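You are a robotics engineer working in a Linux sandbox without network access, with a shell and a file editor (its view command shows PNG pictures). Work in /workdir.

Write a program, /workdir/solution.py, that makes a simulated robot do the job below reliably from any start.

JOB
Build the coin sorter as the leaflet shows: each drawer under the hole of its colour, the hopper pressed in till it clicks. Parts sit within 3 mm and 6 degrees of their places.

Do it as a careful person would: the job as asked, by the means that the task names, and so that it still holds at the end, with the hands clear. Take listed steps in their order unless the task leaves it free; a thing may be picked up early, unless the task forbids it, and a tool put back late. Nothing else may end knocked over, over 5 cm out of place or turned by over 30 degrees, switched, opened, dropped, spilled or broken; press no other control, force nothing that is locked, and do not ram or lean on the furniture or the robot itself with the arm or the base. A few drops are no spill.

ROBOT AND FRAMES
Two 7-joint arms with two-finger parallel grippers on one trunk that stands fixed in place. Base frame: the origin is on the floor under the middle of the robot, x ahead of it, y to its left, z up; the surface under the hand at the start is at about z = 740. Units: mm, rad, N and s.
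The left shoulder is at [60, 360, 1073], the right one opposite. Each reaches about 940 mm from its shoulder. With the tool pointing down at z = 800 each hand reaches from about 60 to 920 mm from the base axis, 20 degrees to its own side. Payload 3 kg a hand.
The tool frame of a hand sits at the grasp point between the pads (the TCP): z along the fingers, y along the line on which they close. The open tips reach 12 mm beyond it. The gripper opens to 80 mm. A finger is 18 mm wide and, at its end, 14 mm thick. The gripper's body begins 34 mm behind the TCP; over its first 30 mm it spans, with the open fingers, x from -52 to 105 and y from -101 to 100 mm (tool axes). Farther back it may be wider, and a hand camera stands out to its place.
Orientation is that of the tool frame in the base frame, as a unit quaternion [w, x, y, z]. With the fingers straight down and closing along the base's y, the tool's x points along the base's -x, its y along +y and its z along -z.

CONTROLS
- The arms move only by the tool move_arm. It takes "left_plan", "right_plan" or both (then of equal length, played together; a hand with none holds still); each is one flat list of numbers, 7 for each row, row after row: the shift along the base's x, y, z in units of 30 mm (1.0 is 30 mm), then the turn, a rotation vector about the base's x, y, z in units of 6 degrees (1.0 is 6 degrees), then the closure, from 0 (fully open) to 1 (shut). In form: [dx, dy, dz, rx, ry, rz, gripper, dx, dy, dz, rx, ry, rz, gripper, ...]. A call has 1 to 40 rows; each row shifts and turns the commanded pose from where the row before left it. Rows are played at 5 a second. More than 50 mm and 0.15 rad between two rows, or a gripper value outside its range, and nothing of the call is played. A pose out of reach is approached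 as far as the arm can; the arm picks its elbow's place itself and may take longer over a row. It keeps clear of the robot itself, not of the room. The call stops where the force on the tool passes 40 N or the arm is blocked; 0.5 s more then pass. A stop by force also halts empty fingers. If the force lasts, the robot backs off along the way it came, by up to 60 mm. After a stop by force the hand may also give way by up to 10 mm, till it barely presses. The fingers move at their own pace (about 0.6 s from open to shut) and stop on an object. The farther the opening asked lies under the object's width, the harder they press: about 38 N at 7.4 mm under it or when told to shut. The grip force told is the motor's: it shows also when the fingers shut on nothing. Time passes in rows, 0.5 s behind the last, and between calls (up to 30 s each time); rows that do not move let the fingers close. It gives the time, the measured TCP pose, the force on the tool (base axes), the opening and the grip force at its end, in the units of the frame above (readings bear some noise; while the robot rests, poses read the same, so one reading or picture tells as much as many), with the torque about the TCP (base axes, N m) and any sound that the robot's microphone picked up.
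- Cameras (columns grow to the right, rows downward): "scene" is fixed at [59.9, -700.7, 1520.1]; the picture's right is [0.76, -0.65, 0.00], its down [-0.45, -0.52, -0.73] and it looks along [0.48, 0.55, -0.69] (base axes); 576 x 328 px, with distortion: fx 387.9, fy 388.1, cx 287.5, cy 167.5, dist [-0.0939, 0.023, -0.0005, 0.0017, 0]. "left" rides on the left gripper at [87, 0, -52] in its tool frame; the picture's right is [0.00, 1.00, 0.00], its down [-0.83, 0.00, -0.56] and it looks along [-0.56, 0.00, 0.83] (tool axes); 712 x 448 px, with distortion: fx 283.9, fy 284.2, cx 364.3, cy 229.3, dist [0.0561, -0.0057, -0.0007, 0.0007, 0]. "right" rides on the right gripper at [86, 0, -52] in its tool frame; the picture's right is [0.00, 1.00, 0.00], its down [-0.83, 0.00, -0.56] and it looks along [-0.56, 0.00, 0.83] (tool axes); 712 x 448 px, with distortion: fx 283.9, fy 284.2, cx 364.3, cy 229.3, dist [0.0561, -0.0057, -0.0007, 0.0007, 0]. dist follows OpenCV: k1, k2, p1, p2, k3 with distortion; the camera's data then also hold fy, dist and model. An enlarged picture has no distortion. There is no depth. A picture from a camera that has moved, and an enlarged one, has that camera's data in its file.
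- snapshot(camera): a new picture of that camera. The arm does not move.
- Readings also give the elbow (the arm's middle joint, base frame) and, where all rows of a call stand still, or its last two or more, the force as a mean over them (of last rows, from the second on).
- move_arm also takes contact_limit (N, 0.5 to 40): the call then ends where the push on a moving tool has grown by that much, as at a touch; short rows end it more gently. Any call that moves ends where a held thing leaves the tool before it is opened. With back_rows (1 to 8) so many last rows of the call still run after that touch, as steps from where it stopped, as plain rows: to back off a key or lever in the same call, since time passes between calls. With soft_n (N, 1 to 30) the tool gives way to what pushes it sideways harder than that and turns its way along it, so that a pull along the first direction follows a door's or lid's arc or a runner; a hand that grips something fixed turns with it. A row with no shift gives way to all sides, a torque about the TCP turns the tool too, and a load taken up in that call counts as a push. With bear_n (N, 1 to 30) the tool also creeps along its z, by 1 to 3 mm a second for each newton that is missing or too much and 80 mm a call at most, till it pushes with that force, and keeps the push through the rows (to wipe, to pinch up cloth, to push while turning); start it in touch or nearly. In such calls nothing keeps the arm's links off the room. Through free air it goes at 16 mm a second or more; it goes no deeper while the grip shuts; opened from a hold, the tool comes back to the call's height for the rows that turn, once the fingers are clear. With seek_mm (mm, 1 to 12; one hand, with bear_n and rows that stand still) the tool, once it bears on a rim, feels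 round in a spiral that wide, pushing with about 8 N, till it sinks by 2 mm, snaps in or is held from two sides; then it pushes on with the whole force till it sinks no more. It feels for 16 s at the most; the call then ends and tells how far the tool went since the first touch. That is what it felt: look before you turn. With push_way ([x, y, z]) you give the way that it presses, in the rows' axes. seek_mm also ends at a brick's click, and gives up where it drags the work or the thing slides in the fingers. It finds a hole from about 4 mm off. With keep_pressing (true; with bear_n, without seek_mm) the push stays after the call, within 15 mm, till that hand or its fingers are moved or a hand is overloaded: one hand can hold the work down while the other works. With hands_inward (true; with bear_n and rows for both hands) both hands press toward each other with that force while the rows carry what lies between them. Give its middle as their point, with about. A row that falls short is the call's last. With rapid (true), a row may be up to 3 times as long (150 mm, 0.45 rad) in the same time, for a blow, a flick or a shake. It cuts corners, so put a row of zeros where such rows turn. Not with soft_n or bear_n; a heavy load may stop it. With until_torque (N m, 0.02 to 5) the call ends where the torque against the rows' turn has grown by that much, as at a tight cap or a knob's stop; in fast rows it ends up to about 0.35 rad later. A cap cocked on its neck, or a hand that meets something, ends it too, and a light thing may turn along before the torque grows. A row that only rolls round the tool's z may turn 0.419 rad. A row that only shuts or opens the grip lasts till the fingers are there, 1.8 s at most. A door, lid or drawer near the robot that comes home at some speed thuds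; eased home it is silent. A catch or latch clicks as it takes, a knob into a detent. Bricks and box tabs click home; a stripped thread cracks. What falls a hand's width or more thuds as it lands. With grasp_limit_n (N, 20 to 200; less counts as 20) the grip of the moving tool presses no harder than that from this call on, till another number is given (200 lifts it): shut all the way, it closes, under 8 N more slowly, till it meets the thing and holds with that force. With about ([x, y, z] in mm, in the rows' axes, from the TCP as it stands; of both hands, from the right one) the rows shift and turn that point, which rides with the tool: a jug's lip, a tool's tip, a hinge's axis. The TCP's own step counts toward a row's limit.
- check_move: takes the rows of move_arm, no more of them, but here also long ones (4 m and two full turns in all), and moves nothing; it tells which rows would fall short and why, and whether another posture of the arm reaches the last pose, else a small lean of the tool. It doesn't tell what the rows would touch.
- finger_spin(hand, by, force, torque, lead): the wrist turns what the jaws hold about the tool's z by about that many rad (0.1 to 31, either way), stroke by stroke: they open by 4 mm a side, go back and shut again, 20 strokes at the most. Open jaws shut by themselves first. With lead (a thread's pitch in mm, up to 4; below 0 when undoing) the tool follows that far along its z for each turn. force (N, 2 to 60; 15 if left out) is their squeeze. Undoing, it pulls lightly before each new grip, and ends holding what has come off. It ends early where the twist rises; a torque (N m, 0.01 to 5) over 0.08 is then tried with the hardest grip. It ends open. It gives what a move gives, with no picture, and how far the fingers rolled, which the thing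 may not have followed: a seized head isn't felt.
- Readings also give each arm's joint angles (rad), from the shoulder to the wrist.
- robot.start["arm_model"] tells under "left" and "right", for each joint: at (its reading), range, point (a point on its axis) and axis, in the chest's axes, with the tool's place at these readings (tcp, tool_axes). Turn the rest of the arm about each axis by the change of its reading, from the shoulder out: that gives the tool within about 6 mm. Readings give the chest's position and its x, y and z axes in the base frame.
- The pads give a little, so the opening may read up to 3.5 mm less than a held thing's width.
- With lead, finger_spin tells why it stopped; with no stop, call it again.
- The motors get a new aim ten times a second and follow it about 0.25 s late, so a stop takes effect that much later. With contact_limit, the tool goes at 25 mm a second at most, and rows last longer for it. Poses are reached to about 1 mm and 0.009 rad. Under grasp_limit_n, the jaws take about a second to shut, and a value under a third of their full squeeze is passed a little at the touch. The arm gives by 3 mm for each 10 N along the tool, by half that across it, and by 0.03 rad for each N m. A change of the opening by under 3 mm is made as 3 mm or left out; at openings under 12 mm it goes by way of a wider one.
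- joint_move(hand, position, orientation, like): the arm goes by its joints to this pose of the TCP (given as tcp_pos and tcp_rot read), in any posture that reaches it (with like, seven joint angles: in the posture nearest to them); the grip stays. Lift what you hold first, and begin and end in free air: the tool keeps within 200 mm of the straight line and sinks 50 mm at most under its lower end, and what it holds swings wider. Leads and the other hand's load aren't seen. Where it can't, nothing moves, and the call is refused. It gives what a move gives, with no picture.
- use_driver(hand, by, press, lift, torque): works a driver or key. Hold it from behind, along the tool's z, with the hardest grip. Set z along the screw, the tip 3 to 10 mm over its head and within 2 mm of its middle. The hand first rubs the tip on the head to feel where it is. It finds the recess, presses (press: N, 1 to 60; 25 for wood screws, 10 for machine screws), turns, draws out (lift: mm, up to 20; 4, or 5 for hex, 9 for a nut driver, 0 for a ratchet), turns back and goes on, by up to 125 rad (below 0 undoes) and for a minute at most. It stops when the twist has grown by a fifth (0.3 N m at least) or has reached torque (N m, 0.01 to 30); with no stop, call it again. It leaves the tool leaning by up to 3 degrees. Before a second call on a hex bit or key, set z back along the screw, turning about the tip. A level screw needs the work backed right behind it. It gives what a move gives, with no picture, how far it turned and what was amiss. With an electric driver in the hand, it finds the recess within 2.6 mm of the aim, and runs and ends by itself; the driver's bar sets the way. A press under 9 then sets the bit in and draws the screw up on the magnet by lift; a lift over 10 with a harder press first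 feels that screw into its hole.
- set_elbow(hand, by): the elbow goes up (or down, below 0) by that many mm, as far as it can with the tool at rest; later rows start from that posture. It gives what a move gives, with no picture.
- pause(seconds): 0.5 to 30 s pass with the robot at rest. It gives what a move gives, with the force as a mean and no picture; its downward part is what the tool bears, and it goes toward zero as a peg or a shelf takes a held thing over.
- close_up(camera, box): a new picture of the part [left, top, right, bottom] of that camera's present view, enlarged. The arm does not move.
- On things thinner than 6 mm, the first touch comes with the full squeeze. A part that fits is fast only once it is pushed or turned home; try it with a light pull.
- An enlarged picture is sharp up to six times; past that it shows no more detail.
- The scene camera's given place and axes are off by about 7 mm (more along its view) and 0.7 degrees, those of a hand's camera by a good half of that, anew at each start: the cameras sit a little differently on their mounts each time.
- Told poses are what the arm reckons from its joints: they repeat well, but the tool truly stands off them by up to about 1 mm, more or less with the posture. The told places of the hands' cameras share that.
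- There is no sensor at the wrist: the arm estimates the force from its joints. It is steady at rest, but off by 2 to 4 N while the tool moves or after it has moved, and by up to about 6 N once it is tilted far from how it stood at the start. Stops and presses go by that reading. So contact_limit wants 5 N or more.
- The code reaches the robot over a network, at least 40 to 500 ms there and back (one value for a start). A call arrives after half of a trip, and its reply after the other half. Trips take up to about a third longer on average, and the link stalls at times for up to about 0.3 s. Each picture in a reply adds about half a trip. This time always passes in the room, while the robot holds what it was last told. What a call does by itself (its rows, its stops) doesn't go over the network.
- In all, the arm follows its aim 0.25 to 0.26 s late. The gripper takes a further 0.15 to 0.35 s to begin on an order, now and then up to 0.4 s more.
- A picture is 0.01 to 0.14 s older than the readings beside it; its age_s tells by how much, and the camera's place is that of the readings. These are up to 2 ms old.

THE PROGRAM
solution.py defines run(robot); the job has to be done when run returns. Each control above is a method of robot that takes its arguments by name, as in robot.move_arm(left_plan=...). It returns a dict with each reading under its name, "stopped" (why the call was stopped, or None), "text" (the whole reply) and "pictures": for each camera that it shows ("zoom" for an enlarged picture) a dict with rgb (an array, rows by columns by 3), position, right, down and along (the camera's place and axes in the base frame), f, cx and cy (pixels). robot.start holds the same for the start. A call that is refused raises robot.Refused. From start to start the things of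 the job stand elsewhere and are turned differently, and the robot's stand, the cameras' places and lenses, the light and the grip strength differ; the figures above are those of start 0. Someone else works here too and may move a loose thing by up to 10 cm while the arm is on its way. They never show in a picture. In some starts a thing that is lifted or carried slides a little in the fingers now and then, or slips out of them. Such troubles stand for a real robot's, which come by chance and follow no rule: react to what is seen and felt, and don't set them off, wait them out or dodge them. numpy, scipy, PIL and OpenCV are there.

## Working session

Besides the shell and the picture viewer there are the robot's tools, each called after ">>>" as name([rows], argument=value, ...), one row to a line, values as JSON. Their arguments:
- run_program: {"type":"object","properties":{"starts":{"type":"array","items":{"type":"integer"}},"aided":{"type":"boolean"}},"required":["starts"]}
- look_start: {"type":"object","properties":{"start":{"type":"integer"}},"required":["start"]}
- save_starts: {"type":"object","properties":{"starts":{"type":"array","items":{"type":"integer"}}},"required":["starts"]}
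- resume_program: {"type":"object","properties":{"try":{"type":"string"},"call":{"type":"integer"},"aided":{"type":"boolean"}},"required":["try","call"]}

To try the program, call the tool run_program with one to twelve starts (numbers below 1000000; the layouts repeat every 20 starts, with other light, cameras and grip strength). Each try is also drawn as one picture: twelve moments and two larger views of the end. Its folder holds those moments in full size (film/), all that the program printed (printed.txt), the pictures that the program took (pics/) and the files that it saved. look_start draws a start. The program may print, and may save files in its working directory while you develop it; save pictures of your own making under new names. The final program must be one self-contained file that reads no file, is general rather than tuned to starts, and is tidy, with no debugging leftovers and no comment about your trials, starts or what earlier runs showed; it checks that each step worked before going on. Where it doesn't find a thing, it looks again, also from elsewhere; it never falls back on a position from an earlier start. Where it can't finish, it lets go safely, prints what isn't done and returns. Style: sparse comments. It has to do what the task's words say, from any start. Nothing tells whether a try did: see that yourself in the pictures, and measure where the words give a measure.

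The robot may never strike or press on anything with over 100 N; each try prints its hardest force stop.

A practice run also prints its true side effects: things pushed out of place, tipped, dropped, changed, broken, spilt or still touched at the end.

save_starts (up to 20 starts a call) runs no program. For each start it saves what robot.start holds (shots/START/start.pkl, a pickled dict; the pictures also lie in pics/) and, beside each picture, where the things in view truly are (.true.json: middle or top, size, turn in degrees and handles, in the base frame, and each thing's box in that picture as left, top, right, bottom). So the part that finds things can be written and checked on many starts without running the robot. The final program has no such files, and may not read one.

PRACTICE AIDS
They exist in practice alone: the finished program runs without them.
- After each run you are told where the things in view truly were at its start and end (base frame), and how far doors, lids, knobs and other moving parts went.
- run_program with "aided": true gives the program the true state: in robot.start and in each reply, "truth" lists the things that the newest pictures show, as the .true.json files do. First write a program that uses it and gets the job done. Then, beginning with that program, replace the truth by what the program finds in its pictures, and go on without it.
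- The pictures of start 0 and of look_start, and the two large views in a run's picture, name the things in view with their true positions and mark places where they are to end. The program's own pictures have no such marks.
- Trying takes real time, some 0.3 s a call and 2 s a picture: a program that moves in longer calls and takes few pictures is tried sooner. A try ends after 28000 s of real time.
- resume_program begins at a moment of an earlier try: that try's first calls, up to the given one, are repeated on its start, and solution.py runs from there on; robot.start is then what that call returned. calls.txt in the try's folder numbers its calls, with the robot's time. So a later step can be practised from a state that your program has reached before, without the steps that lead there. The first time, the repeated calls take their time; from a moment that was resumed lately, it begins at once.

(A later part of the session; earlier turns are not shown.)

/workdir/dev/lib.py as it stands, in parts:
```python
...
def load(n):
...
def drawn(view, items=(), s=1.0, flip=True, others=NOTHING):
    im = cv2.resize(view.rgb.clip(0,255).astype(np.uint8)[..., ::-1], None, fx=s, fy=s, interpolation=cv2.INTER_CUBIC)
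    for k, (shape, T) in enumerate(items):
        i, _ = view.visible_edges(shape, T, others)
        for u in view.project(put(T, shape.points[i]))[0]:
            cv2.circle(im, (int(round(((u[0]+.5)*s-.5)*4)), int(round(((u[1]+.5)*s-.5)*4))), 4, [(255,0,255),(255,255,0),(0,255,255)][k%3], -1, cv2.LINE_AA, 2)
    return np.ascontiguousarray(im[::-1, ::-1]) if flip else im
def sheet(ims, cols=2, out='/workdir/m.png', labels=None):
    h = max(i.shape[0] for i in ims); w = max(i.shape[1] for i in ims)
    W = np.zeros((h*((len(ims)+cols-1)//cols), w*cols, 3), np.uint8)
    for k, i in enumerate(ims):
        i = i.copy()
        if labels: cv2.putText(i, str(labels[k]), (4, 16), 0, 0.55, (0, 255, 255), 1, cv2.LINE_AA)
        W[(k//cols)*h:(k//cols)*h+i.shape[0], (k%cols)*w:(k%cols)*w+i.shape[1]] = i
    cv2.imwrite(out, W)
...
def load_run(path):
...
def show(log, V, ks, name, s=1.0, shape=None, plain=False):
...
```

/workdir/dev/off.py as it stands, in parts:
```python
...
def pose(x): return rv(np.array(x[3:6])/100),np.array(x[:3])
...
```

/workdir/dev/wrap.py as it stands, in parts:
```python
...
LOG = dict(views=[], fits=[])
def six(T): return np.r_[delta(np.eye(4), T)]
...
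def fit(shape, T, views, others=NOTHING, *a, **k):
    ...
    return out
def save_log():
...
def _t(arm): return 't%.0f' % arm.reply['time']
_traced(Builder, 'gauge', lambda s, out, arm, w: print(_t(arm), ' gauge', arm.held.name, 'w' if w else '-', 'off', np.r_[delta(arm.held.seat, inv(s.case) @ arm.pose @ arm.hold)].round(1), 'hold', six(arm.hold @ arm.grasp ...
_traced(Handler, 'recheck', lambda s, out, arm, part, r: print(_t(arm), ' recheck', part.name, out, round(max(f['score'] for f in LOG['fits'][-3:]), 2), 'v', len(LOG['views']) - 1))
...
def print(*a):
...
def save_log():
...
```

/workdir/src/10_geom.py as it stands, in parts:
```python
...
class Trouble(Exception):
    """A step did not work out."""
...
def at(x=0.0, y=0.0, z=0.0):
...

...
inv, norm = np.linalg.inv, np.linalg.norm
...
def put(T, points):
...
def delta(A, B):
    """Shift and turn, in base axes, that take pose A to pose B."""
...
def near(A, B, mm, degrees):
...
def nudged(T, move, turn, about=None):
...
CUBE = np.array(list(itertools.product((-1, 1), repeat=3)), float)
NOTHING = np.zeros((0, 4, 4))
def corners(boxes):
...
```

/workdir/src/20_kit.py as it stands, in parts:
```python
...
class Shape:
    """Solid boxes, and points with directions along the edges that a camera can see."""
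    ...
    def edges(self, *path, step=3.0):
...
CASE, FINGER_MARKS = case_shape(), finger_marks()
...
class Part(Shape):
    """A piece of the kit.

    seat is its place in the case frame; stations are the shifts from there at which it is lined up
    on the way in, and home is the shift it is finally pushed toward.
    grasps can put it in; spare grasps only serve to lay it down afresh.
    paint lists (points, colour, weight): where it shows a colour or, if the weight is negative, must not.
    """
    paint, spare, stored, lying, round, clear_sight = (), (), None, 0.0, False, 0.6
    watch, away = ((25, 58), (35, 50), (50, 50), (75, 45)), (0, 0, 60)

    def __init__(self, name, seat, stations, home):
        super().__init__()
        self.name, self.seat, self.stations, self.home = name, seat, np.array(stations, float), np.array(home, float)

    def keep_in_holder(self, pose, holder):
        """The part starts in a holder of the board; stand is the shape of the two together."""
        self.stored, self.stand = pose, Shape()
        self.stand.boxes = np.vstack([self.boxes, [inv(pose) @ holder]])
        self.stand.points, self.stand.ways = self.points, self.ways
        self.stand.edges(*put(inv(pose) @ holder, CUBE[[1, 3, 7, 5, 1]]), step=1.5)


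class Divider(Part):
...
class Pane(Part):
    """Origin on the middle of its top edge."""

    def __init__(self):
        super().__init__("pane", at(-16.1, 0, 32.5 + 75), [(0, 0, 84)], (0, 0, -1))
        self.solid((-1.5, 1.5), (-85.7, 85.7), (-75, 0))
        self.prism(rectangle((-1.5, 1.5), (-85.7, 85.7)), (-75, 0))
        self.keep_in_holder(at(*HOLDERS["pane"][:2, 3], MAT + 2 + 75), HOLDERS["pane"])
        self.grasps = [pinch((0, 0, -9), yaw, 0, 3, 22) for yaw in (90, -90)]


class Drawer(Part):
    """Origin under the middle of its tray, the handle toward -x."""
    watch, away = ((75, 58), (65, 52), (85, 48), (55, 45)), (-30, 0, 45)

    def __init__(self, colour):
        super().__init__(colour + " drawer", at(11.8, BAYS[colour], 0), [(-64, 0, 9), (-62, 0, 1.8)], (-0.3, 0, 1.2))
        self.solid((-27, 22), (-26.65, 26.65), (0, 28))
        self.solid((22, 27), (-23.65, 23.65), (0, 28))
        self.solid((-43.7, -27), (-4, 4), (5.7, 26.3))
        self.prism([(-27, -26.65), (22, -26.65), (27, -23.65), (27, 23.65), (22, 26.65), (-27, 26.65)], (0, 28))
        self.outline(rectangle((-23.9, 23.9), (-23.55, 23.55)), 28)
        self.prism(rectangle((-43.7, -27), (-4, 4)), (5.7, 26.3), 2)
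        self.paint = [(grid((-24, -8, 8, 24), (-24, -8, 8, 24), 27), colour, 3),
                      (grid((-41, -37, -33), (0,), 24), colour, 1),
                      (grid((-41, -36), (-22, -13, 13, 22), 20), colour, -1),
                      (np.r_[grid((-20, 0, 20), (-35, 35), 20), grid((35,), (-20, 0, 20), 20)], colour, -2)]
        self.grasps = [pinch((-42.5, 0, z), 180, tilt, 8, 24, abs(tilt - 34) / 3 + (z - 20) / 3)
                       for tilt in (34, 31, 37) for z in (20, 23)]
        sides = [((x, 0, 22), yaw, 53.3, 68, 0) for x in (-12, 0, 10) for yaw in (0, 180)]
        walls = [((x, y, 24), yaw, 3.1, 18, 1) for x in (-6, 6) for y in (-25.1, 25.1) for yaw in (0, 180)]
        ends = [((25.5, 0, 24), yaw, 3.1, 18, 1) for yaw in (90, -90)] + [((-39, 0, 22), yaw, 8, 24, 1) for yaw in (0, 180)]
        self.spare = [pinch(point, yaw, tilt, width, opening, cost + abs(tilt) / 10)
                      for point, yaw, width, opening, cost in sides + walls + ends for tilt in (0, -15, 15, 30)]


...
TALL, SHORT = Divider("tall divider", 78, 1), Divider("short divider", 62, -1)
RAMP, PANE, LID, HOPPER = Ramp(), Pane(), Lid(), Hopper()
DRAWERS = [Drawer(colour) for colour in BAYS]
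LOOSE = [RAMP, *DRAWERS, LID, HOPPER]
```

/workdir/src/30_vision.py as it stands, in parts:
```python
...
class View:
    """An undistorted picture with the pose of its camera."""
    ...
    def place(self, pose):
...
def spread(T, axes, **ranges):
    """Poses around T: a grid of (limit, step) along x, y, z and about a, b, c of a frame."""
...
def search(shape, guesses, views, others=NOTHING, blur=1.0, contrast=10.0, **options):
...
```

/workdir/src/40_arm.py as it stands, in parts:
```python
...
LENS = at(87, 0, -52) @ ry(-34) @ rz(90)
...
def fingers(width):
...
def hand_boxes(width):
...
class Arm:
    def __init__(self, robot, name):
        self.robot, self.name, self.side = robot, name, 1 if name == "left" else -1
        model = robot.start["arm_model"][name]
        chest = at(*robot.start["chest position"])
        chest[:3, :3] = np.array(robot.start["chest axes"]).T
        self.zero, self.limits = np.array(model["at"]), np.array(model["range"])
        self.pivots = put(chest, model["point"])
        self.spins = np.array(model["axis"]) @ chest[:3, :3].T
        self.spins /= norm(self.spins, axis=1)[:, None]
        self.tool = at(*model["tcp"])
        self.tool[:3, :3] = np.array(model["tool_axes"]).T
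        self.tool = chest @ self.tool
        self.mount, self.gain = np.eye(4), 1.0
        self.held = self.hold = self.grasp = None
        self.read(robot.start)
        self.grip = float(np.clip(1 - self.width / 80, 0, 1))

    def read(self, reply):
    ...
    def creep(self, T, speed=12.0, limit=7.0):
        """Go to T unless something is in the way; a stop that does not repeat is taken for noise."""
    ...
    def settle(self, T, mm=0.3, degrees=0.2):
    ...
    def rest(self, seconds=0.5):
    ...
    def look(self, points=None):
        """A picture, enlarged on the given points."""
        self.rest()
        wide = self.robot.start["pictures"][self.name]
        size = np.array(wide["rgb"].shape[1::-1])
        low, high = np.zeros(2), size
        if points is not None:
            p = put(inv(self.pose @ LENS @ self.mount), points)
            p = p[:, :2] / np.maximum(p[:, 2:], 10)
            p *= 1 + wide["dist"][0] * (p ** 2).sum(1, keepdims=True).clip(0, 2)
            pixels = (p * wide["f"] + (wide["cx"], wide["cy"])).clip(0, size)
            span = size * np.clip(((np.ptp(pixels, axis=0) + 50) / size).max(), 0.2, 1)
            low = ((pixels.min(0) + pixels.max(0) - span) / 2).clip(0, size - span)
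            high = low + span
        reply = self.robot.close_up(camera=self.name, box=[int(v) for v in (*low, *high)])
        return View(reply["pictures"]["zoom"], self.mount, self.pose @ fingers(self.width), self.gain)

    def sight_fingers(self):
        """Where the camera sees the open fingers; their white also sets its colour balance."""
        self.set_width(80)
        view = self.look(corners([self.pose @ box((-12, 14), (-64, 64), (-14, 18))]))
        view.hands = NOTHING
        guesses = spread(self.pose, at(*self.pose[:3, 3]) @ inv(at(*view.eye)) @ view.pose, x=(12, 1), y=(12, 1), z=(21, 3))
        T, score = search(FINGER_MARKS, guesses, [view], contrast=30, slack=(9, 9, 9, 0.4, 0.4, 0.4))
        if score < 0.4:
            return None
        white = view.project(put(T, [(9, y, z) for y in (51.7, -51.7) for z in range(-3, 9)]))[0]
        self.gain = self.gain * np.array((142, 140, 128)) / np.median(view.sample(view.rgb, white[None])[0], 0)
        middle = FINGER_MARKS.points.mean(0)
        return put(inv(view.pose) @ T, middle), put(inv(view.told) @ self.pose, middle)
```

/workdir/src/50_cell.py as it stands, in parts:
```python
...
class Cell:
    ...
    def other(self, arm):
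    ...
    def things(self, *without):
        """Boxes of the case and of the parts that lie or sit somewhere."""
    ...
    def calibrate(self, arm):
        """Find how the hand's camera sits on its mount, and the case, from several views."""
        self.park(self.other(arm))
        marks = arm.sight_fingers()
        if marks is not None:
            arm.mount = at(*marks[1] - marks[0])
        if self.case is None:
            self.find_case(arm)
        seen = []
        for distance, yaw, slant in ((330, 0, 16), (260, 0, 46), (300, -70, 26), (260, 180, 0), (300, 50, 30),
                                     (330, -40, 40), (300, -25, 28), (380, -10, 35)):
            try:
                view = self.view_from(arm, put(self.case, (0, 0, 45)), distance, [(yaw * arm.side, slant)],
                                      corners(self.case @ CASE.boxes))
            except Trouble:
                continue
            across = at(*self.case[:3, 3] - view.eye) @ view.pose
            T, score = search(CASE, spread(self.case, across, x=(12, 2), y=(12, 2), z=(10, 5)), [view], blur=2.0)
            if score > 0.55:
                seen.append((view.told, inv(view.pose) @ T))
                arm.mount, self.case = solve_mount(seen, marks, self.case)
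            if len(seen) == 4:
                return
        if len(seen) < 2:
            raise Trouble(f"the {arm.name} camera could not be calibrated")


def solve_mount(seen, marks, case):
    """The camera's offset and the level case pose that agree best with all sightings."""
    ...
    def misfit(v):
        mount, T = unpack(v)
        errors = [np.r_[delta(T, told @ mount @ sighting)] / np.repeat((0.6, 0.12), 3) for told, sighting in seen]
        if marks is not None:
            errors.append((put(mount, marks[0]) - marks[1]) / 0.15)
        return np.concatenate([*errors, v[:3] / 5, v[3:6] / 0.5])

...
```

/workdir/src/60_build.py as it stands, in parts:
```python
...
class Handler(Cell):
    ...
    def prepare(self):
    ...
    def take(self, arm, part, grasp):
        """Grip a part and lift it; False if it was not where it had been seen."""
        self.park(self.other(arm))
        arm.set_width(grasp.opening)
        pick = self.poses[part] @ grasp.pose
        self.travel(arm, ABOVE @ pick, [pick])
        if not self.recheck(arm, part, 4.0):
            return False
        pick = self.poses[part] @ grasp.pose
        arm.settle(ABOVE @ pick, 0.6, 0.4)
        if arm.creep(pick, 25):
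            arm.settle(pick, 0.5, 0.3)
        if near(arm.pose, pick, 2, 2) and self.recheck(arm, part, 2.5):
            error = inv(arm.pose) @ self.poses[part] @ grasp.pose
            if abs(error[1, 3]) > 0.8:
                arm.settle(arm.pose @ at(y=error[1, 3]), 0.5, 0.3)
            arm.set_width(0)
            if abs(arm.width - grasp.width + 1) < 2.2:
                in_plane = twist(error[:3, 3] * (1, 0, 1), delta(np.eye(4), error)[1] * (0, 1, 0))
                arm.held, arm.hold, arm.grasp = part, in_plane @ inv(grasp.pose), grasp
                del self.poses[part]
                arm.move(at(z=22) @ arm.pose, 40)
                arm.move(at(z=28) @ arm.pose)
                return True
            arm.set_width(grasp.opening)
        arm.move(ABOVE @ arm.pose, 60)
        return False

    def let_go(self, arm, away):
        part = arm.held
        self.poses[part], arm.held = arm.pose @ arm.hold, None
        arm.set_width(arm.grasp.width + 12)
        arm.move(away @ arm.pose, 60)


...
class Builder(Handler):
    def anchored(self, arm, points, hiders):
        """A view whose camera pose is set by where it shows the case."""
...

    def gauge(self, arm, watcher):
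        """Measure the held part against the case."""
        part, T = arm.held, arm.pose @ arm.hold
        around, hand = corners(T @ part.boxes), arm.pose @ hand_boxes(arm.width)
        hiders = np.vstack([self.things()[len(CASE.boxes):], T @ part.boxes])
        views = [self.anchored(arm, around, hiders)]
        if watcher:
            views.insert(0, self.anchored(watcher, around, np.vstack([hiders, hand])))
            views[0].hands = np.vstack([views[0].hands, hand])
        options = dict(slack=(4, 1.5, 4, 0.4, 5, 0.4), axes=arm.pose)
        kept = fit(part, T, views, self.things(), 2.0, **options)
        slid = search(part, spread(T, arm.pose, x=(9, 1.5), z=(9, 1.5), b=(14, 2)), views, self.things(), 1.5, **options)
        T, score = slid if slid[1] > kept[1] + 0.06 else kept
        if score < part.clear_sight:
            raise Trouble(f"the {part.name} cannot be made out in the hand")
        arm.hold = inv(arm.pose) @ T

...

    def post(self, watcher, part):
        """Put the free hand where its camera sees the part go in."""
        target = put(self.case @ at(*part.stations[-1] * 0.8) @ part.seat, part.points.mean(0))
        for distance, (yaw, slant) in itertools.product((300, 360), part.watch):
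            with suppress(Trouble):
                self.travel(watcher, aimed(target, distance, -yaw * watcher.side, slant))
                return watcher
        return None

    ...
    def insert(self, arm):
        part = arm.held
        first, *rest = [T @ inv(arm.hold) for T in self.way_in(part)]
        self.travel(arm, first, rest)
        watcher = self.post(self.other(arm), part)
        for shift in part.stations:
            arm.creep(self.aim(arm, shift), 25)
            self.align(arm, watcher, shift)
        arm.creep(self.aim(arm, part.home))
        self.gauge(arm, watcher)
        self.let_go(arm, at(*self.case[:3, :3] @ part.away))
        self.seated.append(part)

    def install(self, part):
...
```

View /workdir/m.png

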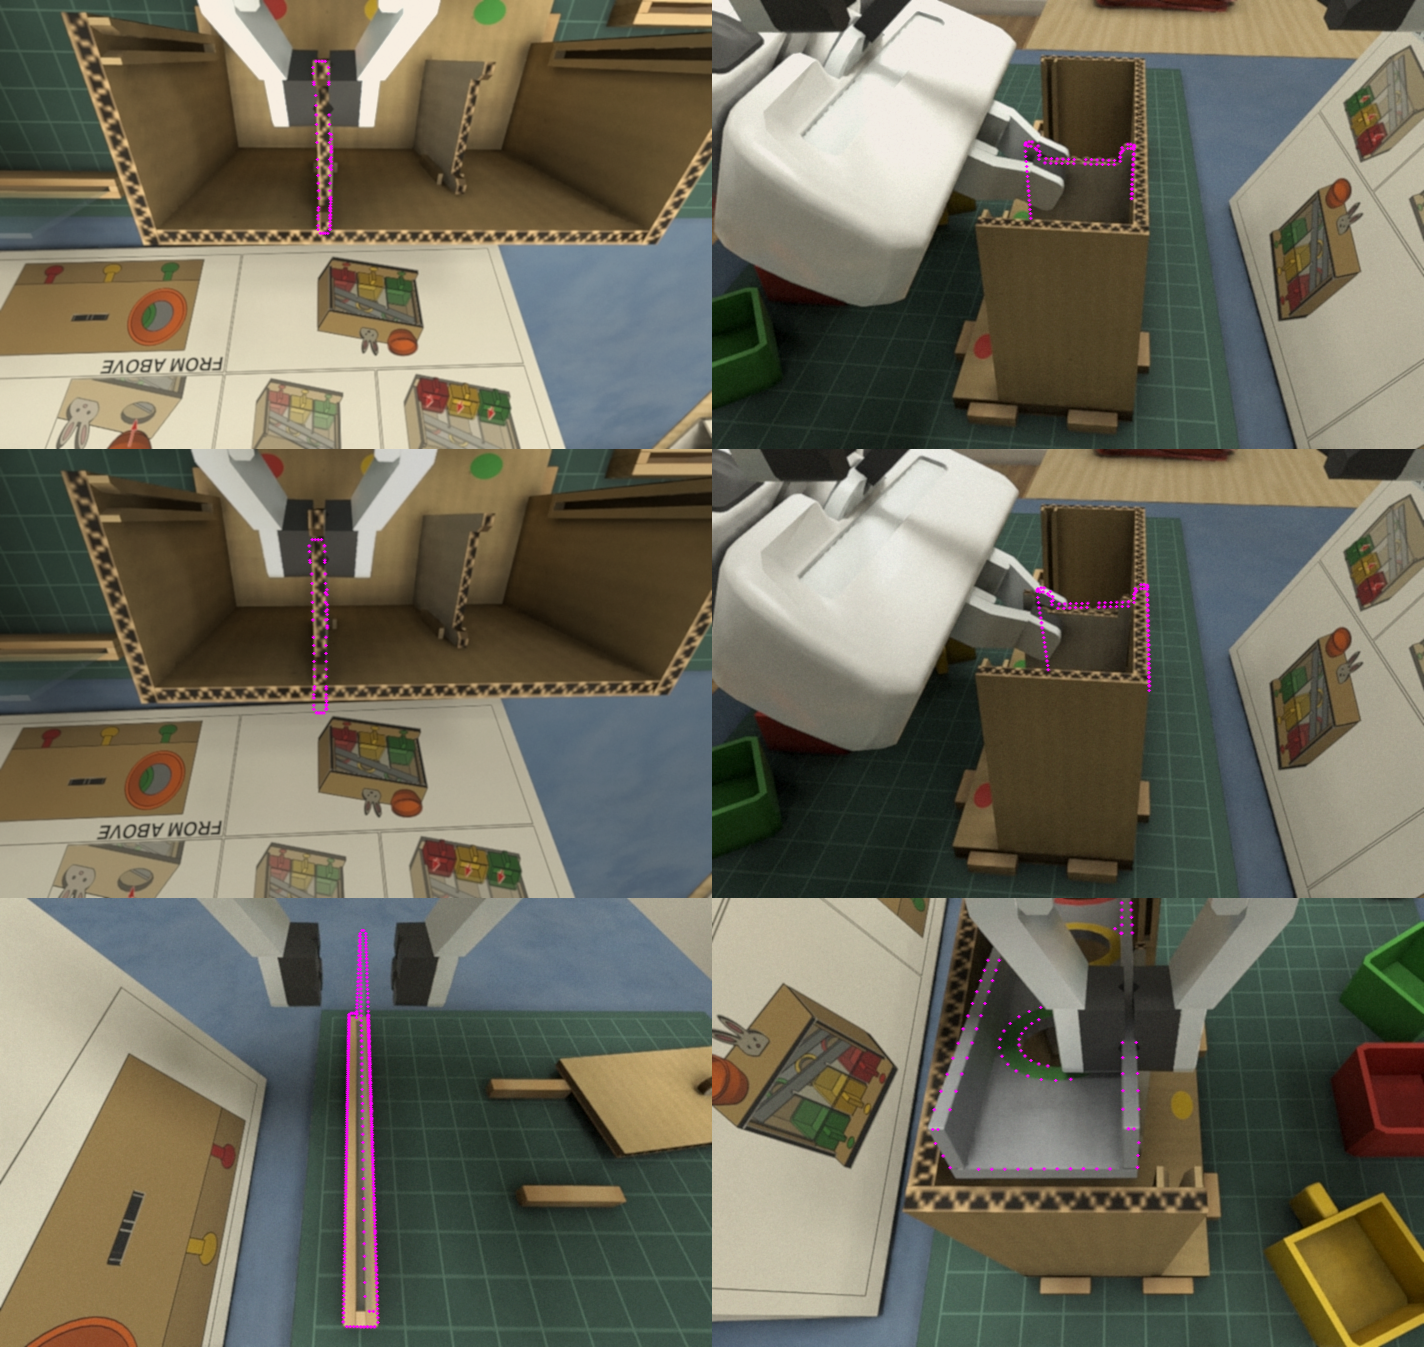

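```bash
cd /workdir; python3 - <<'E'
p='src/40_arm.py'; s=open(p).read()
s=s.replace('''        T, score = search(FINGER_MARKS, guesses, [view], contrast=30, slack=(9, 9, 9, 0.4, 0.4, 0.4))''','''        T, score = search(FINGER_MARKS, guesses, [view], contrast=30, slack=(9, 9, 9, 0.6, 0.6, 0.6))''')
s=s.replace('''        middle = FINGER_MARKS.points.mean(0)
        return put(inv(view.pose) @ T, middle), put(inv(view.told) @ self.pose, middle)''','''        pads = FINGER_MARKS.points.mean(0) + [(0, 49, 0), (0, -49, 0)]
        return put(inv(view.pose) @ T, pads), put(inv(view.told) @ self.pose, pads)''')
s=s.replace('''        self.mount, self.gain = np.eye(4), 1.0''','''        self.mount, self.drift, self.gain = np.eye(4), np.eye(4), 1.0''')
open(p,'w').write(s)
p='src/50_cell.py'; s=open(p).read()
s=s.replace("arm.mount = at(*marks[1] - marks[0])","arm.mount = at(*(marks[1] - marks[0]).mean(0))")
s=s.replace("errors.append((put(mount, marks[0]) - marks[1]) / 0.15)","errors.append(((put(mount, marks[0]) - marks[1]) / (0.1, 0.05, 0.3)).ravel())")
open(p,'w').write(s)

p='src/20_kit.py'; s=open(p).read()
s=s.replace('''    def keep_in_holder(self, pose, holder):
        """The part starts in a holder of the board; stand is the shape of the two together."""
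        self.stored, self.stand = pose, Shape()
        self.stand.boxes = np.vstack([self.boxes, [inv(pose) @ holder]])
        self.stand.points, self.stand.ways = self.points, self.ways
        self.stand.edges(*put(inv(pose) @ holder, CUBE[[1, 3, 7, 5, 1]]), step=1.5)
''','''    def keep_in_holder(self, pose, holder):
        """The part starts in a holder of the board; stand is what shows of the two."""
        self.stored, self.stand = pose, Shape()
        if self.opaque:
            self.stand.boxes, self.stand.points, self.stand.ways = self.boxes, self.points, self.ways
        for a, b in itertools.pairwise(put(inv(pose) @ holder, CUBE[[1, 3, 7, 5, 1]])):
            self.stand.edges(a, b, step=norm(b - a) / 30)
''')
s=s.replace('''0.0, False, 0.6
    watch, away = ((25, 58), (35, 50), (50, 50), (75, 45)), (0, 0, 60)
''','''0.0, False, 0.6
    opaque, watch, away = True, (), (0, 0, 60)
''')
s=s.replace('''    watch, away = ((75, 58), (65, 52), (85, 48), (55, 45)), (-30, 0, 45)
''','''    away = (-30, 0, 45)
''')
s=s.replace('''    """Origin on the middle of its top edge."""
''','''    """Origin on the middle of its top edge."""
    opaque, watch = False, ((25, 62), (35, 55), (45, 55), (30, 45))
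''')
open(p,'w').write(s)

p='src/60_build.py'; s=open(p).read()
a=s.index('    def gauge('); b=s.index('    def post(')
s=s[:a]+'''    def gauge(self, arm, watcher, doubt):
        """Measure the hand against the case, and the part in the hand; doubt is how far that may have slid."""
        part, T = arm.held, self.held_pose(arm)
        around, hand = corners(T @ part.boxes), arm.pose @ hand_boxes(arm.width)
        hiders = np.vstack([self.things()[len(CASE.boxes):], T @ part.boxes])
        views = [self.anchored(arm, around, hiders)]
        arm.drift = views[0].pose @ inv(views[0].told @ arm.mount)
        tool = arm.drift @ arm.pose
        if watcher:
            views.insert(0, self.anchored(watcher, around, np.vstack([hiders, hand])))
            views[0].hands = np.vstack([views[0].hands, hand])
        T, others = tool @ arm.hold, self.things()
        kept = fit(part, T, views, others, min(2.0, 3 * doubt), (doubt, 0.03, doubt, 0.02, doubt, 0.02), tool)
        slid = search(part, spread(T, tool, x=(9, 1.5), z=(9, 1.5), b=(14, 2)), views, others, 1.5,
                      slack=(3, 0.03, 3, 0.02, 3, 0.02), axes=tool)
        T, score = slid if slid[1] > max(0.72, kept[1] + 0.08) else kept
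        if score < part.clear_sight:
            raise Trouble(f"the {part.name} cannot be made out in the hand")
        arm.hold = inv(tool) @ T

    def held_pose(self, arm):
        return arm.drift @ arm.pose @ arm.hold

    def aim(self, arm, shift):
        """The tool pose that holds the part this far from its seat."""
        return inv(arm.drift) @ self.case @ at(*shift) @ arm.held.seat @ inv(arm.hold)

    def offset(self, arm):
        """How far the held part is from its seat, along the case's axes."""
        return delta(arm.held.seat, inv(self.case) @ self.held_pose(arm))[0]

    def align(self, arm, watcher, shift, doubt):
        for _ in range(3):
            self.gauge(arm, watcher, doubt)
            close = near(arm.pose, self.aim(arm, shift), 3, 1.5)
            arm.settle(self.aim(arm, shift))
            if close:
                return

'''+s[b:]
s=s.replace('''        for shift in part.stations:
            arm.creep(self.aim(arm, shift), 25)
            self.align(arm, watcher, shift)
        arm.creep(self.aim(arm, part.home))
        self.gauge(arm, watcher)
''','''        for k, shift in enumerate(part.stations):
            arm.creep(self.aim(arm, shift), 25)
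            self.align(arm, watcher, shift, 0.05 if k else 3.0)
        arm.creep(self.aim(arm, part.home))
        self.gauge(arm, watcher, 0.05)
''')
s=s.replace("part.stations[-1] * 0.8","part.stations[0] * 0.9")
s=s.replace('''                arm.held, arm.hold, arm.grasp = part, in_plane @ inv(grasp.pose), grasp
''','''                arm.held, arm.hold, arm.grasp, arm.drift = part, in_plane @ inv(grasp.pose), grasp, np.eye(4)
''')
s=s.replace("self.poses[part], arm.held = arm.pose @ arm.hold, None","self.poses[part], arm.held = arm.drift @ arm.pose @ arm.hold, None")
open(p,'w').write(s)
p='dev/wrap.py'; s=open(p).read()
s=s.replace("lambda s, out, arm, w: print","lambda s, out, arm, w, d: print").replace("inv(s.case) @ arm.pose @ arm.hold)].round(1),","inv(s.case) @ s.held_pose(arm))].round(1), 'drift', np.r_[delta(arm.pose, arm.drift @ arm.pose)].round(1),").replace("LOG['fits'][-6:]","LOG['fits'][-5:]")
s+='''
def checkpoint(c, tag):
    c.left.rest()
    st = c.robot.start
    LOG.setdefault('cp', {})[tag] = dict(time=c.left.reply['time'], case=c.case, poses={p.name: T for p, T in c.poses.items()}, seated=[p.name for p in c.seated],
        arms={a.name: (a.mount, a.gain) for a in (c.left, c.right)}, model=st['arm_model'],
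        pics={k: dict(v, rgb=np.zeros((448, 712, 0))) for k, v in st['pictures'].items()})
def restored(robot, cls):
    if 'CP' not in globals():
        c = cls(robot); c.prepare(); checkpoint(c, 'prepared'); return c
    robot.start = {**robot.start, 'arm_model': CP['model'], 'pictures': CP['pics']}
    c = cls(robot); P = {p.name: p for p in (TALL, SHORT, PANE, *LOOSE)}
    c.case, c.poses, c.seated = CP['case'], {P[k]: T for k, T in CP['poses'].items()}, [P[k] for k in CP['seated']]
    for a in (c.left, c.right): a.mount, a.gain = CP['arms'][a.name]
    return c
'''
open(p,'w').write(s)
E
cat > res <<'E'
#!/usr/bin/env python3
import sys, pickle, base64, subprocess
run, tag, script = sys.argv[1:4]
cp = pickle.load(open(f'/workdir/runs/{run}/log.pkl', 'rb'))['cp'][tag]
calls = [l.split() for l in open(f'/workdir/runs/{run}/calls.txt')]
n = min(calls, key=lambda c: abs(float(c[1]) - cp['time']))
open('/tmp/cp.py', 'w').write(f"import base64\nCP = pickle.loads(base64.b64decode({base64.b64encode(pickle.dumps(cp))!r}))\n")
subprocess.run(['/workdir/mk', '/tmp/cp.py', script]); print(run, n)
E
chmod +x res; cat > dev/t3.py <<'E'
def run(robot):
    try:
        c = restored(robot, Builder)
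        print(six(c.case), six(c.left.mount), six(c.right.mount))
        for part in (TALL, SHORT, RAMP, PANE, *DRAWERS, LID, HOPPER):
            if part not in c.seated:
                c.install(part); checkpoint(c, part.name)
    except Exception:
        print(traceback.format_exc()[-900:])
    finally:
        save_log()
E
./mk dev/t3.py
```

```text
(no output)
```

>>> run_program(starts=[7])

```text
start 7: the program ran to its end; ended at 129 s after 86 calls; force stops 0; side effects: sorter tall is still touched; picture: runs/017_start7/film.png
truly, at the start (base frame, mm): tall divider middle [793.0, 16.0, 792.0], turned -90.0 degrees; short divider middle [708.0, 16.0, 784.0], turned -90.0 degrees; coin ramp middle [585.0, 95.0, 760.0], turned -34.0 degrees; front pane middle [813.0, -411.0, 786.0], turned -90.0 degrees; yellow coin drawer middle [640.0, -64.0, 761.0], turned 24.0 degrees; red coin drawer middle [585.0, -149.0, 761.0], turned -90.0 degrees; green coin drawer middle [562.0, -233.0, 761.0], turned -55.0 degrees; sorter lid middle [585.0, -444.0, 776.0], turned 9.0 degrees; coin hopper middle [553.0, -347.0, 762.0], turned 8.0 degrees; sorter case middle [747.0, -149.0, 806.0], turned -90.0 degrees; sorter kit board middle [688.0, -149.0, 753.0], turned -90.0 degrees
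truly, at the end (base frame, mm): tall divider middle [760.0, -117.0, 857.0], turned 0.0 degrees; short divider middle [708.0, 16.0, 784.0], turned -90.0 degrees; coin ramp middle [585.0, 95.0, 760.0], turned -34.0 degrees; front pane middle [813.0, -411.0, 786.0], turned -90.0 degrees; yellow coin drawer middle [641.0, -64.0, 761.0], turned 24.0 degrees; red coin drawer middle [585.0, -149.0, 761.0], turned -90.0 degrees; green coin drawer middle [562.0, -233.0, 761.0], turned -55.0 degrees; sorter lid middle [585.0, -444.0, 776.0], turned 9.0 degrees; coin hopper middle [553.0, -347.0, 762.0], turned 8.0 degrees; sorter case middle [747.0, -149.0, 806.0], turned -90.0 degrees; sorter kit board middle [688.0, -149.0, 753.0], turned -90.0 degrees; sorter leaflet middle [967.0, -245.0, 873.0], turned -88.0 degrees
```

```bash
cd /workdir; cat runs/017_start7/dbg.txt | grep -v REFUSED | cut -c1-210
```

```text
[ 747.31 -147.51  757.42    0.      0.      0.25] [-4.85 -3.16 -1.62 -0.29 -0.24 -0.35] [ 1.98  1.32  3.96  0.27 -0.18  0.11]
t84  recheck tall divider True 0.97 v 14
t95  recheck tall divider True 0.99 v 15
t99 take tall divider left True 3.6 [-19.   0. -17. -95.   0. 153.]
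t117  gauge tall divider w off [ -6.7  -0.1 123.7   0.2   0.1   0.3] drift [-0.5 -0.9 -1.2  0.   0.1  0.1] hold [-0.3 -0.   0.8  0.   0.3  0. ] sc [0.87 0.69 0.67 0.67 0.44] v 17
Traceback (most recent call last):
  File "solution.py", line 1259, in run
    c.install(part); checkpoint(c, part.name)
    ~~~~~~~~~^^^^^^
  File "solution.py", line 1185, in install
    self.insert(arm)
    ~~~~~~~~~~~^^^^^
  File "solution.py", line 1173, in insert
    self.align(arm, watcher, shift, 0.05 if k else 3.0)
    ~~~~~~~~~~^^^^^^^^^^^^^^^^^^^^^^^^^^^^^^^^^^^^^^^^^
  File "solution.py", line 1148, in align
    self.gauge(arm, watcher, doubt)
    ~~~~~~~~~~^^^^^^^^^^^^^^^^^^^^^
  File "solution.py", line 1216, in g
    out = f(self, *a, **k); after(self, out, *a, **k); return out
  File "solution.py", line 1132, in gauge
    raise Trouble(f"the {part.name} cannot be made out in the hand")
<run_path>.Trouble: the tall divider cannot be made out in the hand
```

```bash
cd /workdir; cat > /tmp/a.py <<'E'
exec(open('/workdir/dev/lib.py').read())
log,V=load_run('/workdir/runs/017_start7')
sheet(show(log,V,[16,17,18,19],'tall divider'))
for f in log['fits'][-12:]: print(f['name'],round(f['score'],2),six(f['T']),[k for k,_ in f['views']])
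print([ (f['name'],round(f['score'],2),six(inv(V[f['views'][0][0]].tool)@f['T'])) for f in log['fits'] if f['name']=='marks'])
E
python3 /tmp/a.py
```

```text
case 0.98 [ 748.09 -146.75  758.62   -0.04   -0.1     0.14] [16]
case 0.87 [ 748.3  -150.43  758.18   -0.28   -0.2     0.08] [17]
tall divider 0.69 [ 753.29 -117.96  959.15    0.15    0.06    0.59] [17, 16]
tall divider 0.67 [ 753.29 -117.96  959.15    0.15    0.06    0.59] [17, 16]
tall divider 0.67 [ 753.29 -117.96  959.17    0.15    0.06    0.59] [17, 16]
tall divider 0.44 [ 757.36 -117.91  959.32    0.13    3.41    0.6 ] [17, 16]
case 0.98 [ 748.23 -146.85  758.14    0.01   -0.15    0.13] [18]
case 0.83 [ 748.34 -150.54  758.41   -0.25   -0.22    0.03] [19]
tall divider 0.58 [ 760.28 -117.15  901.39    0.02    0.38    0.28] [19, 18]
tall divider 0.55 [ 760.48 -117.15  901.66    0.02    0.51    0.28] [19, 18]
tall divider 0.37 [ 766.17 -117.13  900.57    0.01    4.6     0.28] [19, 18]
tall divider 0.47 [ 760.13 -117.15  897.98    0.04   -8.14    0.28] [19, 18]
[('marks', np.float32(0.89), array([ 3.06, -1.64, -2.88,  0.07, -0.16, -0.08])), ('marks', np.float32(0.89), array([ 3.06, -1.64, -2.88,  0.08, -0.16, -0.08])), ('marks', np.float32(0.89), array([ 3.06, -1.64, -2.88,  0.07, -0.16, -0.09])), ('marks', np.float32(0.9), array([-3.31,  5.  , -0.01, -0.42,  0.05,  0.12])), ('marks', np.float32(0.9), array([-3.31,  5.  , -0.01, -0.42,  0.05,  0.12])), ('marks', np.float32(0.46), array([ 0.48,  2.42, -2.54, -0.1 ,  0.02,  0.03]))]
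```

View /workdir/m.png

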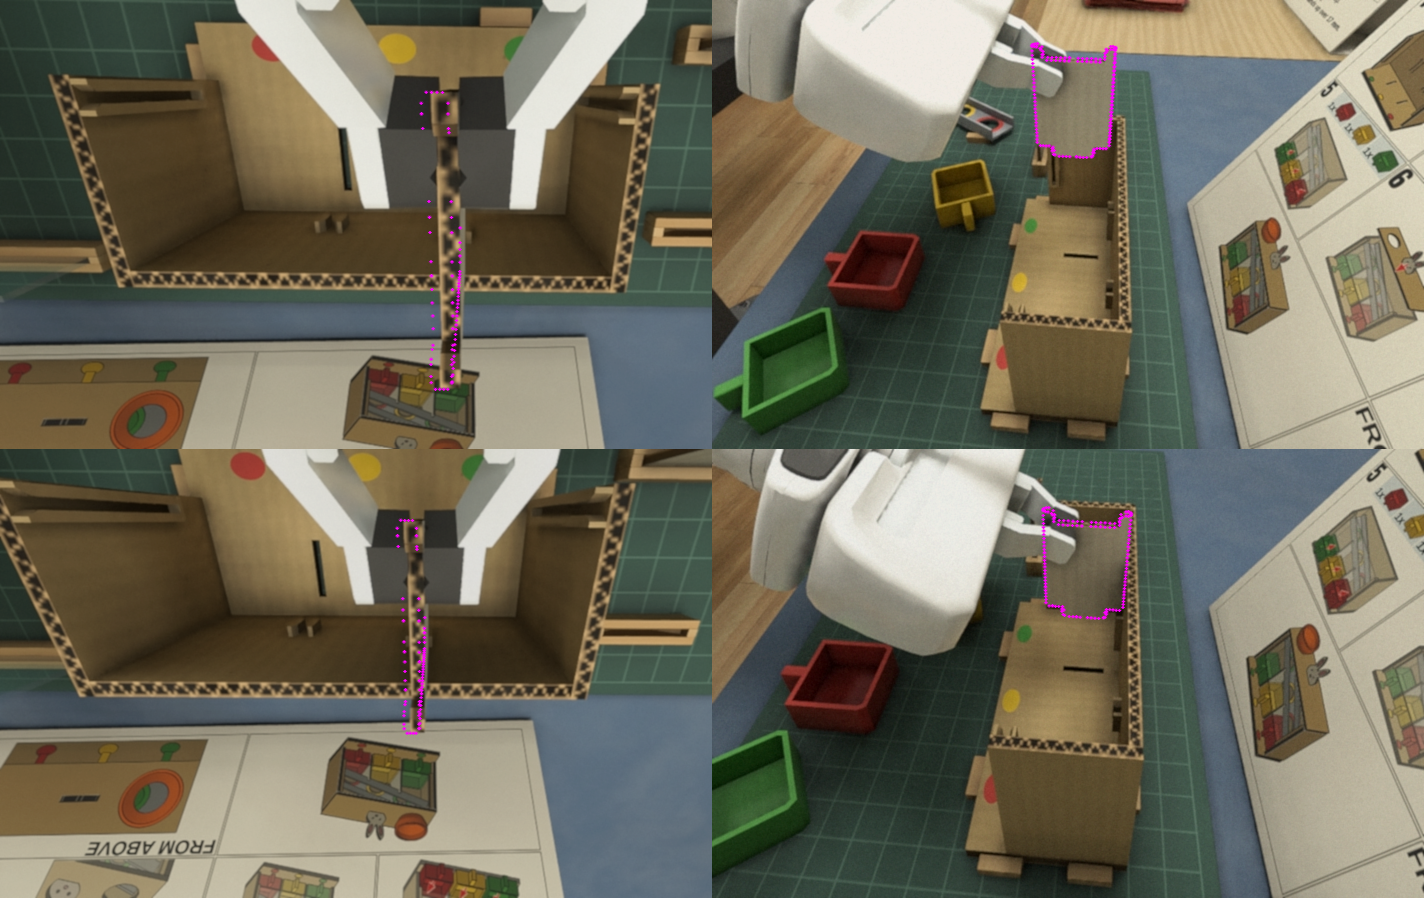

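```bash
cd /workdir; cat > /tmp/a.py <<'E'
exec(open('/workdir/dev/lib.py').read())
ims=[]
def marks(w):
    s=Shape(); s.points=FINGER_MARKS.points.copy(); s.ways=FINGER_MARKS.ways; s.points[:,1]-=np.sign(s.points[:,1])*(80-w)/2; return s
for run,ks in (('017_start7',(8,14,15,16,18)),('015_start2',(8,14,15,16,18)),('016_start7',(0,43,44,45,50))):
    log,V=load_run('/workdir/runs/'+run)
    for k in ks:
        v=V[k]; d=log['views'][k]; v.hands=NOTHING
        m=[x['mount'] for x in log['views'] if x['arm']==d['arm']][-1]; v.place(v.told@m)
        sh=marks(d['width'])
        T,s=search(sh,spread(v.tool,v.tool,y=(4,.5)),[v],NOTHING,.7,contrast=30,slack=(1,3,1,.1,.1,.1),axes=v.tool)
        print(run,k,d['arm'],d['width'],six(inv(v.tool)@T),round(s,2))
        if run[:3]=='017' and k!=18: ims.append(drawn(v,[(sh,v.tool)],1))
sheet(ims)
E
python3 /tmp/a.py
```

```text
017_start7 8 left 80.0 [-0.04  0.03  0.02 -0.01 -0.   -0.  ] 0.9
017_start7 14 left 21.6 [ 0.87 -0.81 -0.87  0.    0.   -0.01] 0.79
017_start7 15 left 21.6 [ 0.73 -1.06 -0.38  0.01  0.   -0.01] 0.81
017_start7 16 left 3.6 [ 1.1  -1.47  0.16  0.    0.   -0.  ] 0.83
017_start7 18 left 3.6 [ 0.94 -1.4   0.45  0.01  0.   -0.  ] 0.83
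015_start2 8 left 80.1 [-0.19  0.04 -0.02 -0.01 -0.    0.  ] 0.94
015_start2 14 left 22.1 [ 1.62 -0.33  0.38  0.01  0.   -0.01] 0.89
015_start2 15 left 22.1 [ 1.58 -0.86  0.27  0.01  0.   -0.01] 0.82
015_start2 16 left 3.7 [ 2.26  0.59  1.14 -0.   -0.    0.  ] 0.85
015_start2 18 left 3.7 [ 2.19  0.45  1.01 -0.   -0.    0.  ] 0.91
016_start7 0 right 80.0 [-0.05 -0.08 -0.02  0.04 -0.   -0.02] 0.89
016_start7 43 right 18.4 [-0.07 -0.68  0.6   0.01 -0.   -0.  ] 0.87
016_start7 44 right 18.4 [ 0.3  -0.39  0.1  -0.    0.    0.  ] 0.83
016_start7 45 right 2.0 [ 0.44 -0.36  0.21  0.    0.   -0.  ] 0.91
016_start7 50 right 22.0 [-0.27 -0.22  0.66  0.    0.    0.  ] 0.89
```

View /workdir/m.png

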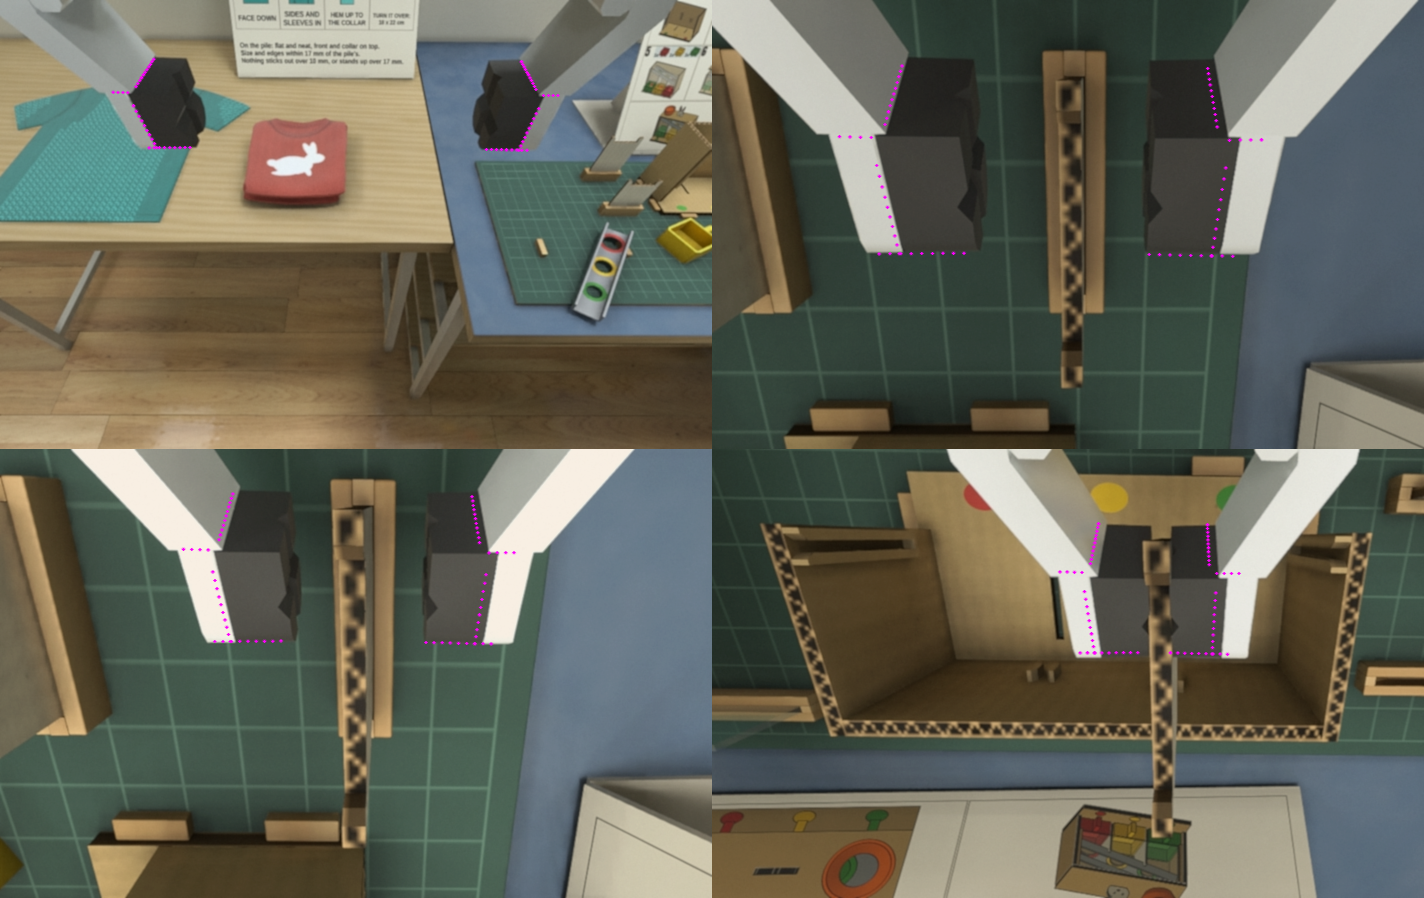

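```bash
cd /workdir; cat > /tmp/a.py <<'E'
exec(open('/workdir/dev/lib.py').read())
for run in ('017_start7','015_start2'):
    log,V=load_run('/workdir/runs/'+run)
    for k,v in enumerate(V[:20]):
        if v.arm=='left':
            d=np.array(v.centre)
            print(run,k,v.arm,six(inv(v.tool@LENS)@v.told),round(v.f),v.centre)
E
python3 /tmp/a.py; cat runs/017_start7/pics/$(ls runs/017_start7/pics | grep zoom.json | tail -1) | head -c 900
```

```text
017_start7 8 left [ 0.67  0.75 -0.22 -0.28  0.05  0.04] 356 [357.4 182.7]
017_start7 9 left [ 0.42  0.97 -0.18 -0.37  0.2   0.01] 601 [344.9 208.3]
017_start7 10 left [-0.48  0.35 -0.4  -0.13 -0.06  0.04] 643 [337.5 244.9]
017_start7 11 left [ 0.64  0.47 -0.44 -0.23  0.05  0.08] 533 [321.7 233.8]
017_start7 12 left [ 0.69  0.49 -0.38 -0.35  0.17  0.03] 729 [348.4 212.4]
017_start7 13 left [ 0.94  0.45 -0.04 -0.28  0.1   0.02] 294 [363.9 229.1]
017_start7 14 left [-0.04  0.86 -0.88 -0.26 -0.04  0.04] 761 [327.3 -54.1]
017_start7 15 left [ 0.    0.78 -0.45 -0.23 -0.24 -0.03] 593 [325.4  60.2]
017_start7 16 left [-0.77  0.1  -0.49 -0.2  -0.04 -0.02] 520 [238.6  69.6]
017_start7 18 left [-0.59  0.18 -0.26 -0.13 -0.06 -0.  ] 372 [277.9 171.5]
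015_start2 8 left [-0.4   1.66  0.04 -0.18  0.05  0.01] 355 [358.  183.4]
015_start2 9 left [-0.45  1.7  -0.13 -0.2   0.01 -0.09] 806 [363.9 192.9]
015_start2 10 left [ 0.05  1.92  0.65 -0.19  0.05 -0.  ] 590 [358.9 202.5]
015_start2 11 left [ 1.04  1.36  0.05 -0.24  0.03 -0.09] 460 [326.3 212.9]
015_start2 12 left [ 0.41 -0.37 -0.67 -0.23 -0.   -0.04] 624 [360.1 244.2]
015_start2 13 left [-0.35  1.7  -0.63 -0.13  0.09 -0.13] 294 [363.9 229.1]
015_start2 14 left [-0.76  0.14 -0.21 -0.18 -0.05 -0.12] 737 [369.5 -60. ]
015_start2 15 left [-1.26  0.23 -0.25 -0.19 -0.05 -0.11] 559 [364.3  51.1]
015_start2 16 left [ 0.25 -0.86  0.14 -0.2  -0.09 -0.06] 523 [265.9  64.7]
015_start2 18 left [-0.05 -0.8   0.14 -0.26  0.02 -0.08] 353 [298.4 185.4]
{"position": [773.9, -363.4, 1081.6], "right": [-0.9962, -0.0866, -0.0018], "down": [-0.0506, 0.5648, 0.8237], "along": [-0.0702, 0.8207, -0.567], "f": 513.4, "cx": 351.8, "cy": 401.5, "age_s": 0.029}
```

```bash
cd /workdir; cat > /tmp/a.py <<'E'
exec(open('/workdir/dev/lib.py').read())
res={}
for n in (0,2,3,5,9,12):
    d=load(n)
    for arm in ('left','right'):
        S=[]
        for s in d['shots']:
            if s['tag']=='cal' and s['arm']==arm:
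                v=s['view']; T,sc=fit(CASE,d['case'],[v],NOTHING,4)
                if sc>.7: S.append((v.told,s['tool']@LENS,inv(v.pose)@T))
        out=[]
        for w in (0,.5,1,1.5,2,-1):
            seen=[(nudged(a,*[w*x for x in delta(a,b)]),c) for a,b,c in S]
            m,case=solve_mount(seen,None,d['case'])
            e=np.array([np.r_[delta(case,t@m@c)] for t,c in seen]); out.append(np.sqrt((e[:,:3]**2).sum(1).mean()))
        print(n,arm,len(S),np.array(out))
E
python3 /tmp/a.py
```

```text
0 left 6 [0.36 0.37 0.48 0.64 0.81 0.59]
0 right 6 [0.46 0.37 0.36 0.45 0.59 0.77]
2 left 6 [0.36 0.33 0.38 0.49 0.63 0.6 ]
2 right 6 [0.27 0.3  0.37 0.47 0.58 0.38]
3 left 6 [0.57 0.57 0.59 0.65 0.72 0.65]
3 right 6 [0.34 0.36 0.43 0.54 0.66 0.47]
5 left 6 [0.43 0.33 0.31 0.38 0.5  0.72]
5 right 6 [0.22 0.26 0.38 0.51 0.66 0.39]
9 left 6 [0.39 0.38 0.45 0.57 0.71 0.59]
9 right 6 [0.95 0.92 0.91 0.91 0.92 1.05]
12 left 6 [0.33 0.24 0.2  0.26 0.36 0.58]
12 right 6 [0.42 0.37 0.43 0.55 0.7  0.69]
```

```bash
cd /workdir; python3 - <<'E'
p='src/40_arm.py'; s=open(p).read()
s=s.replace('''        reply = self.robot.close_up(camera=self.name, box=[int(v) for v in (*low, *high)])
        return View(reply["pictures"]["zoom"], self.mount, self.pose @ fingers(self.width), self.gain)
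''','''        picture = self.robot.close_up(camera=self.name, box=[int(v) for v in (*low, *high)])["pictures"]["zoom"]
        # The camera's place is taken from the tool's, so that the two stay rigid with each other.
        eye = self.pose[:3, 3] - inv(LENS)[:3, 3] @ np.array([picture[axis] for axis in ("right", "down", "along")])
        return View({**picture, "position": eye}, self.mount, self.pose @ fingers(self.width), self.gain)
''')
open(p,'w').write(s)
E
./mk dev/t3.py
```

```text
(no output)
```

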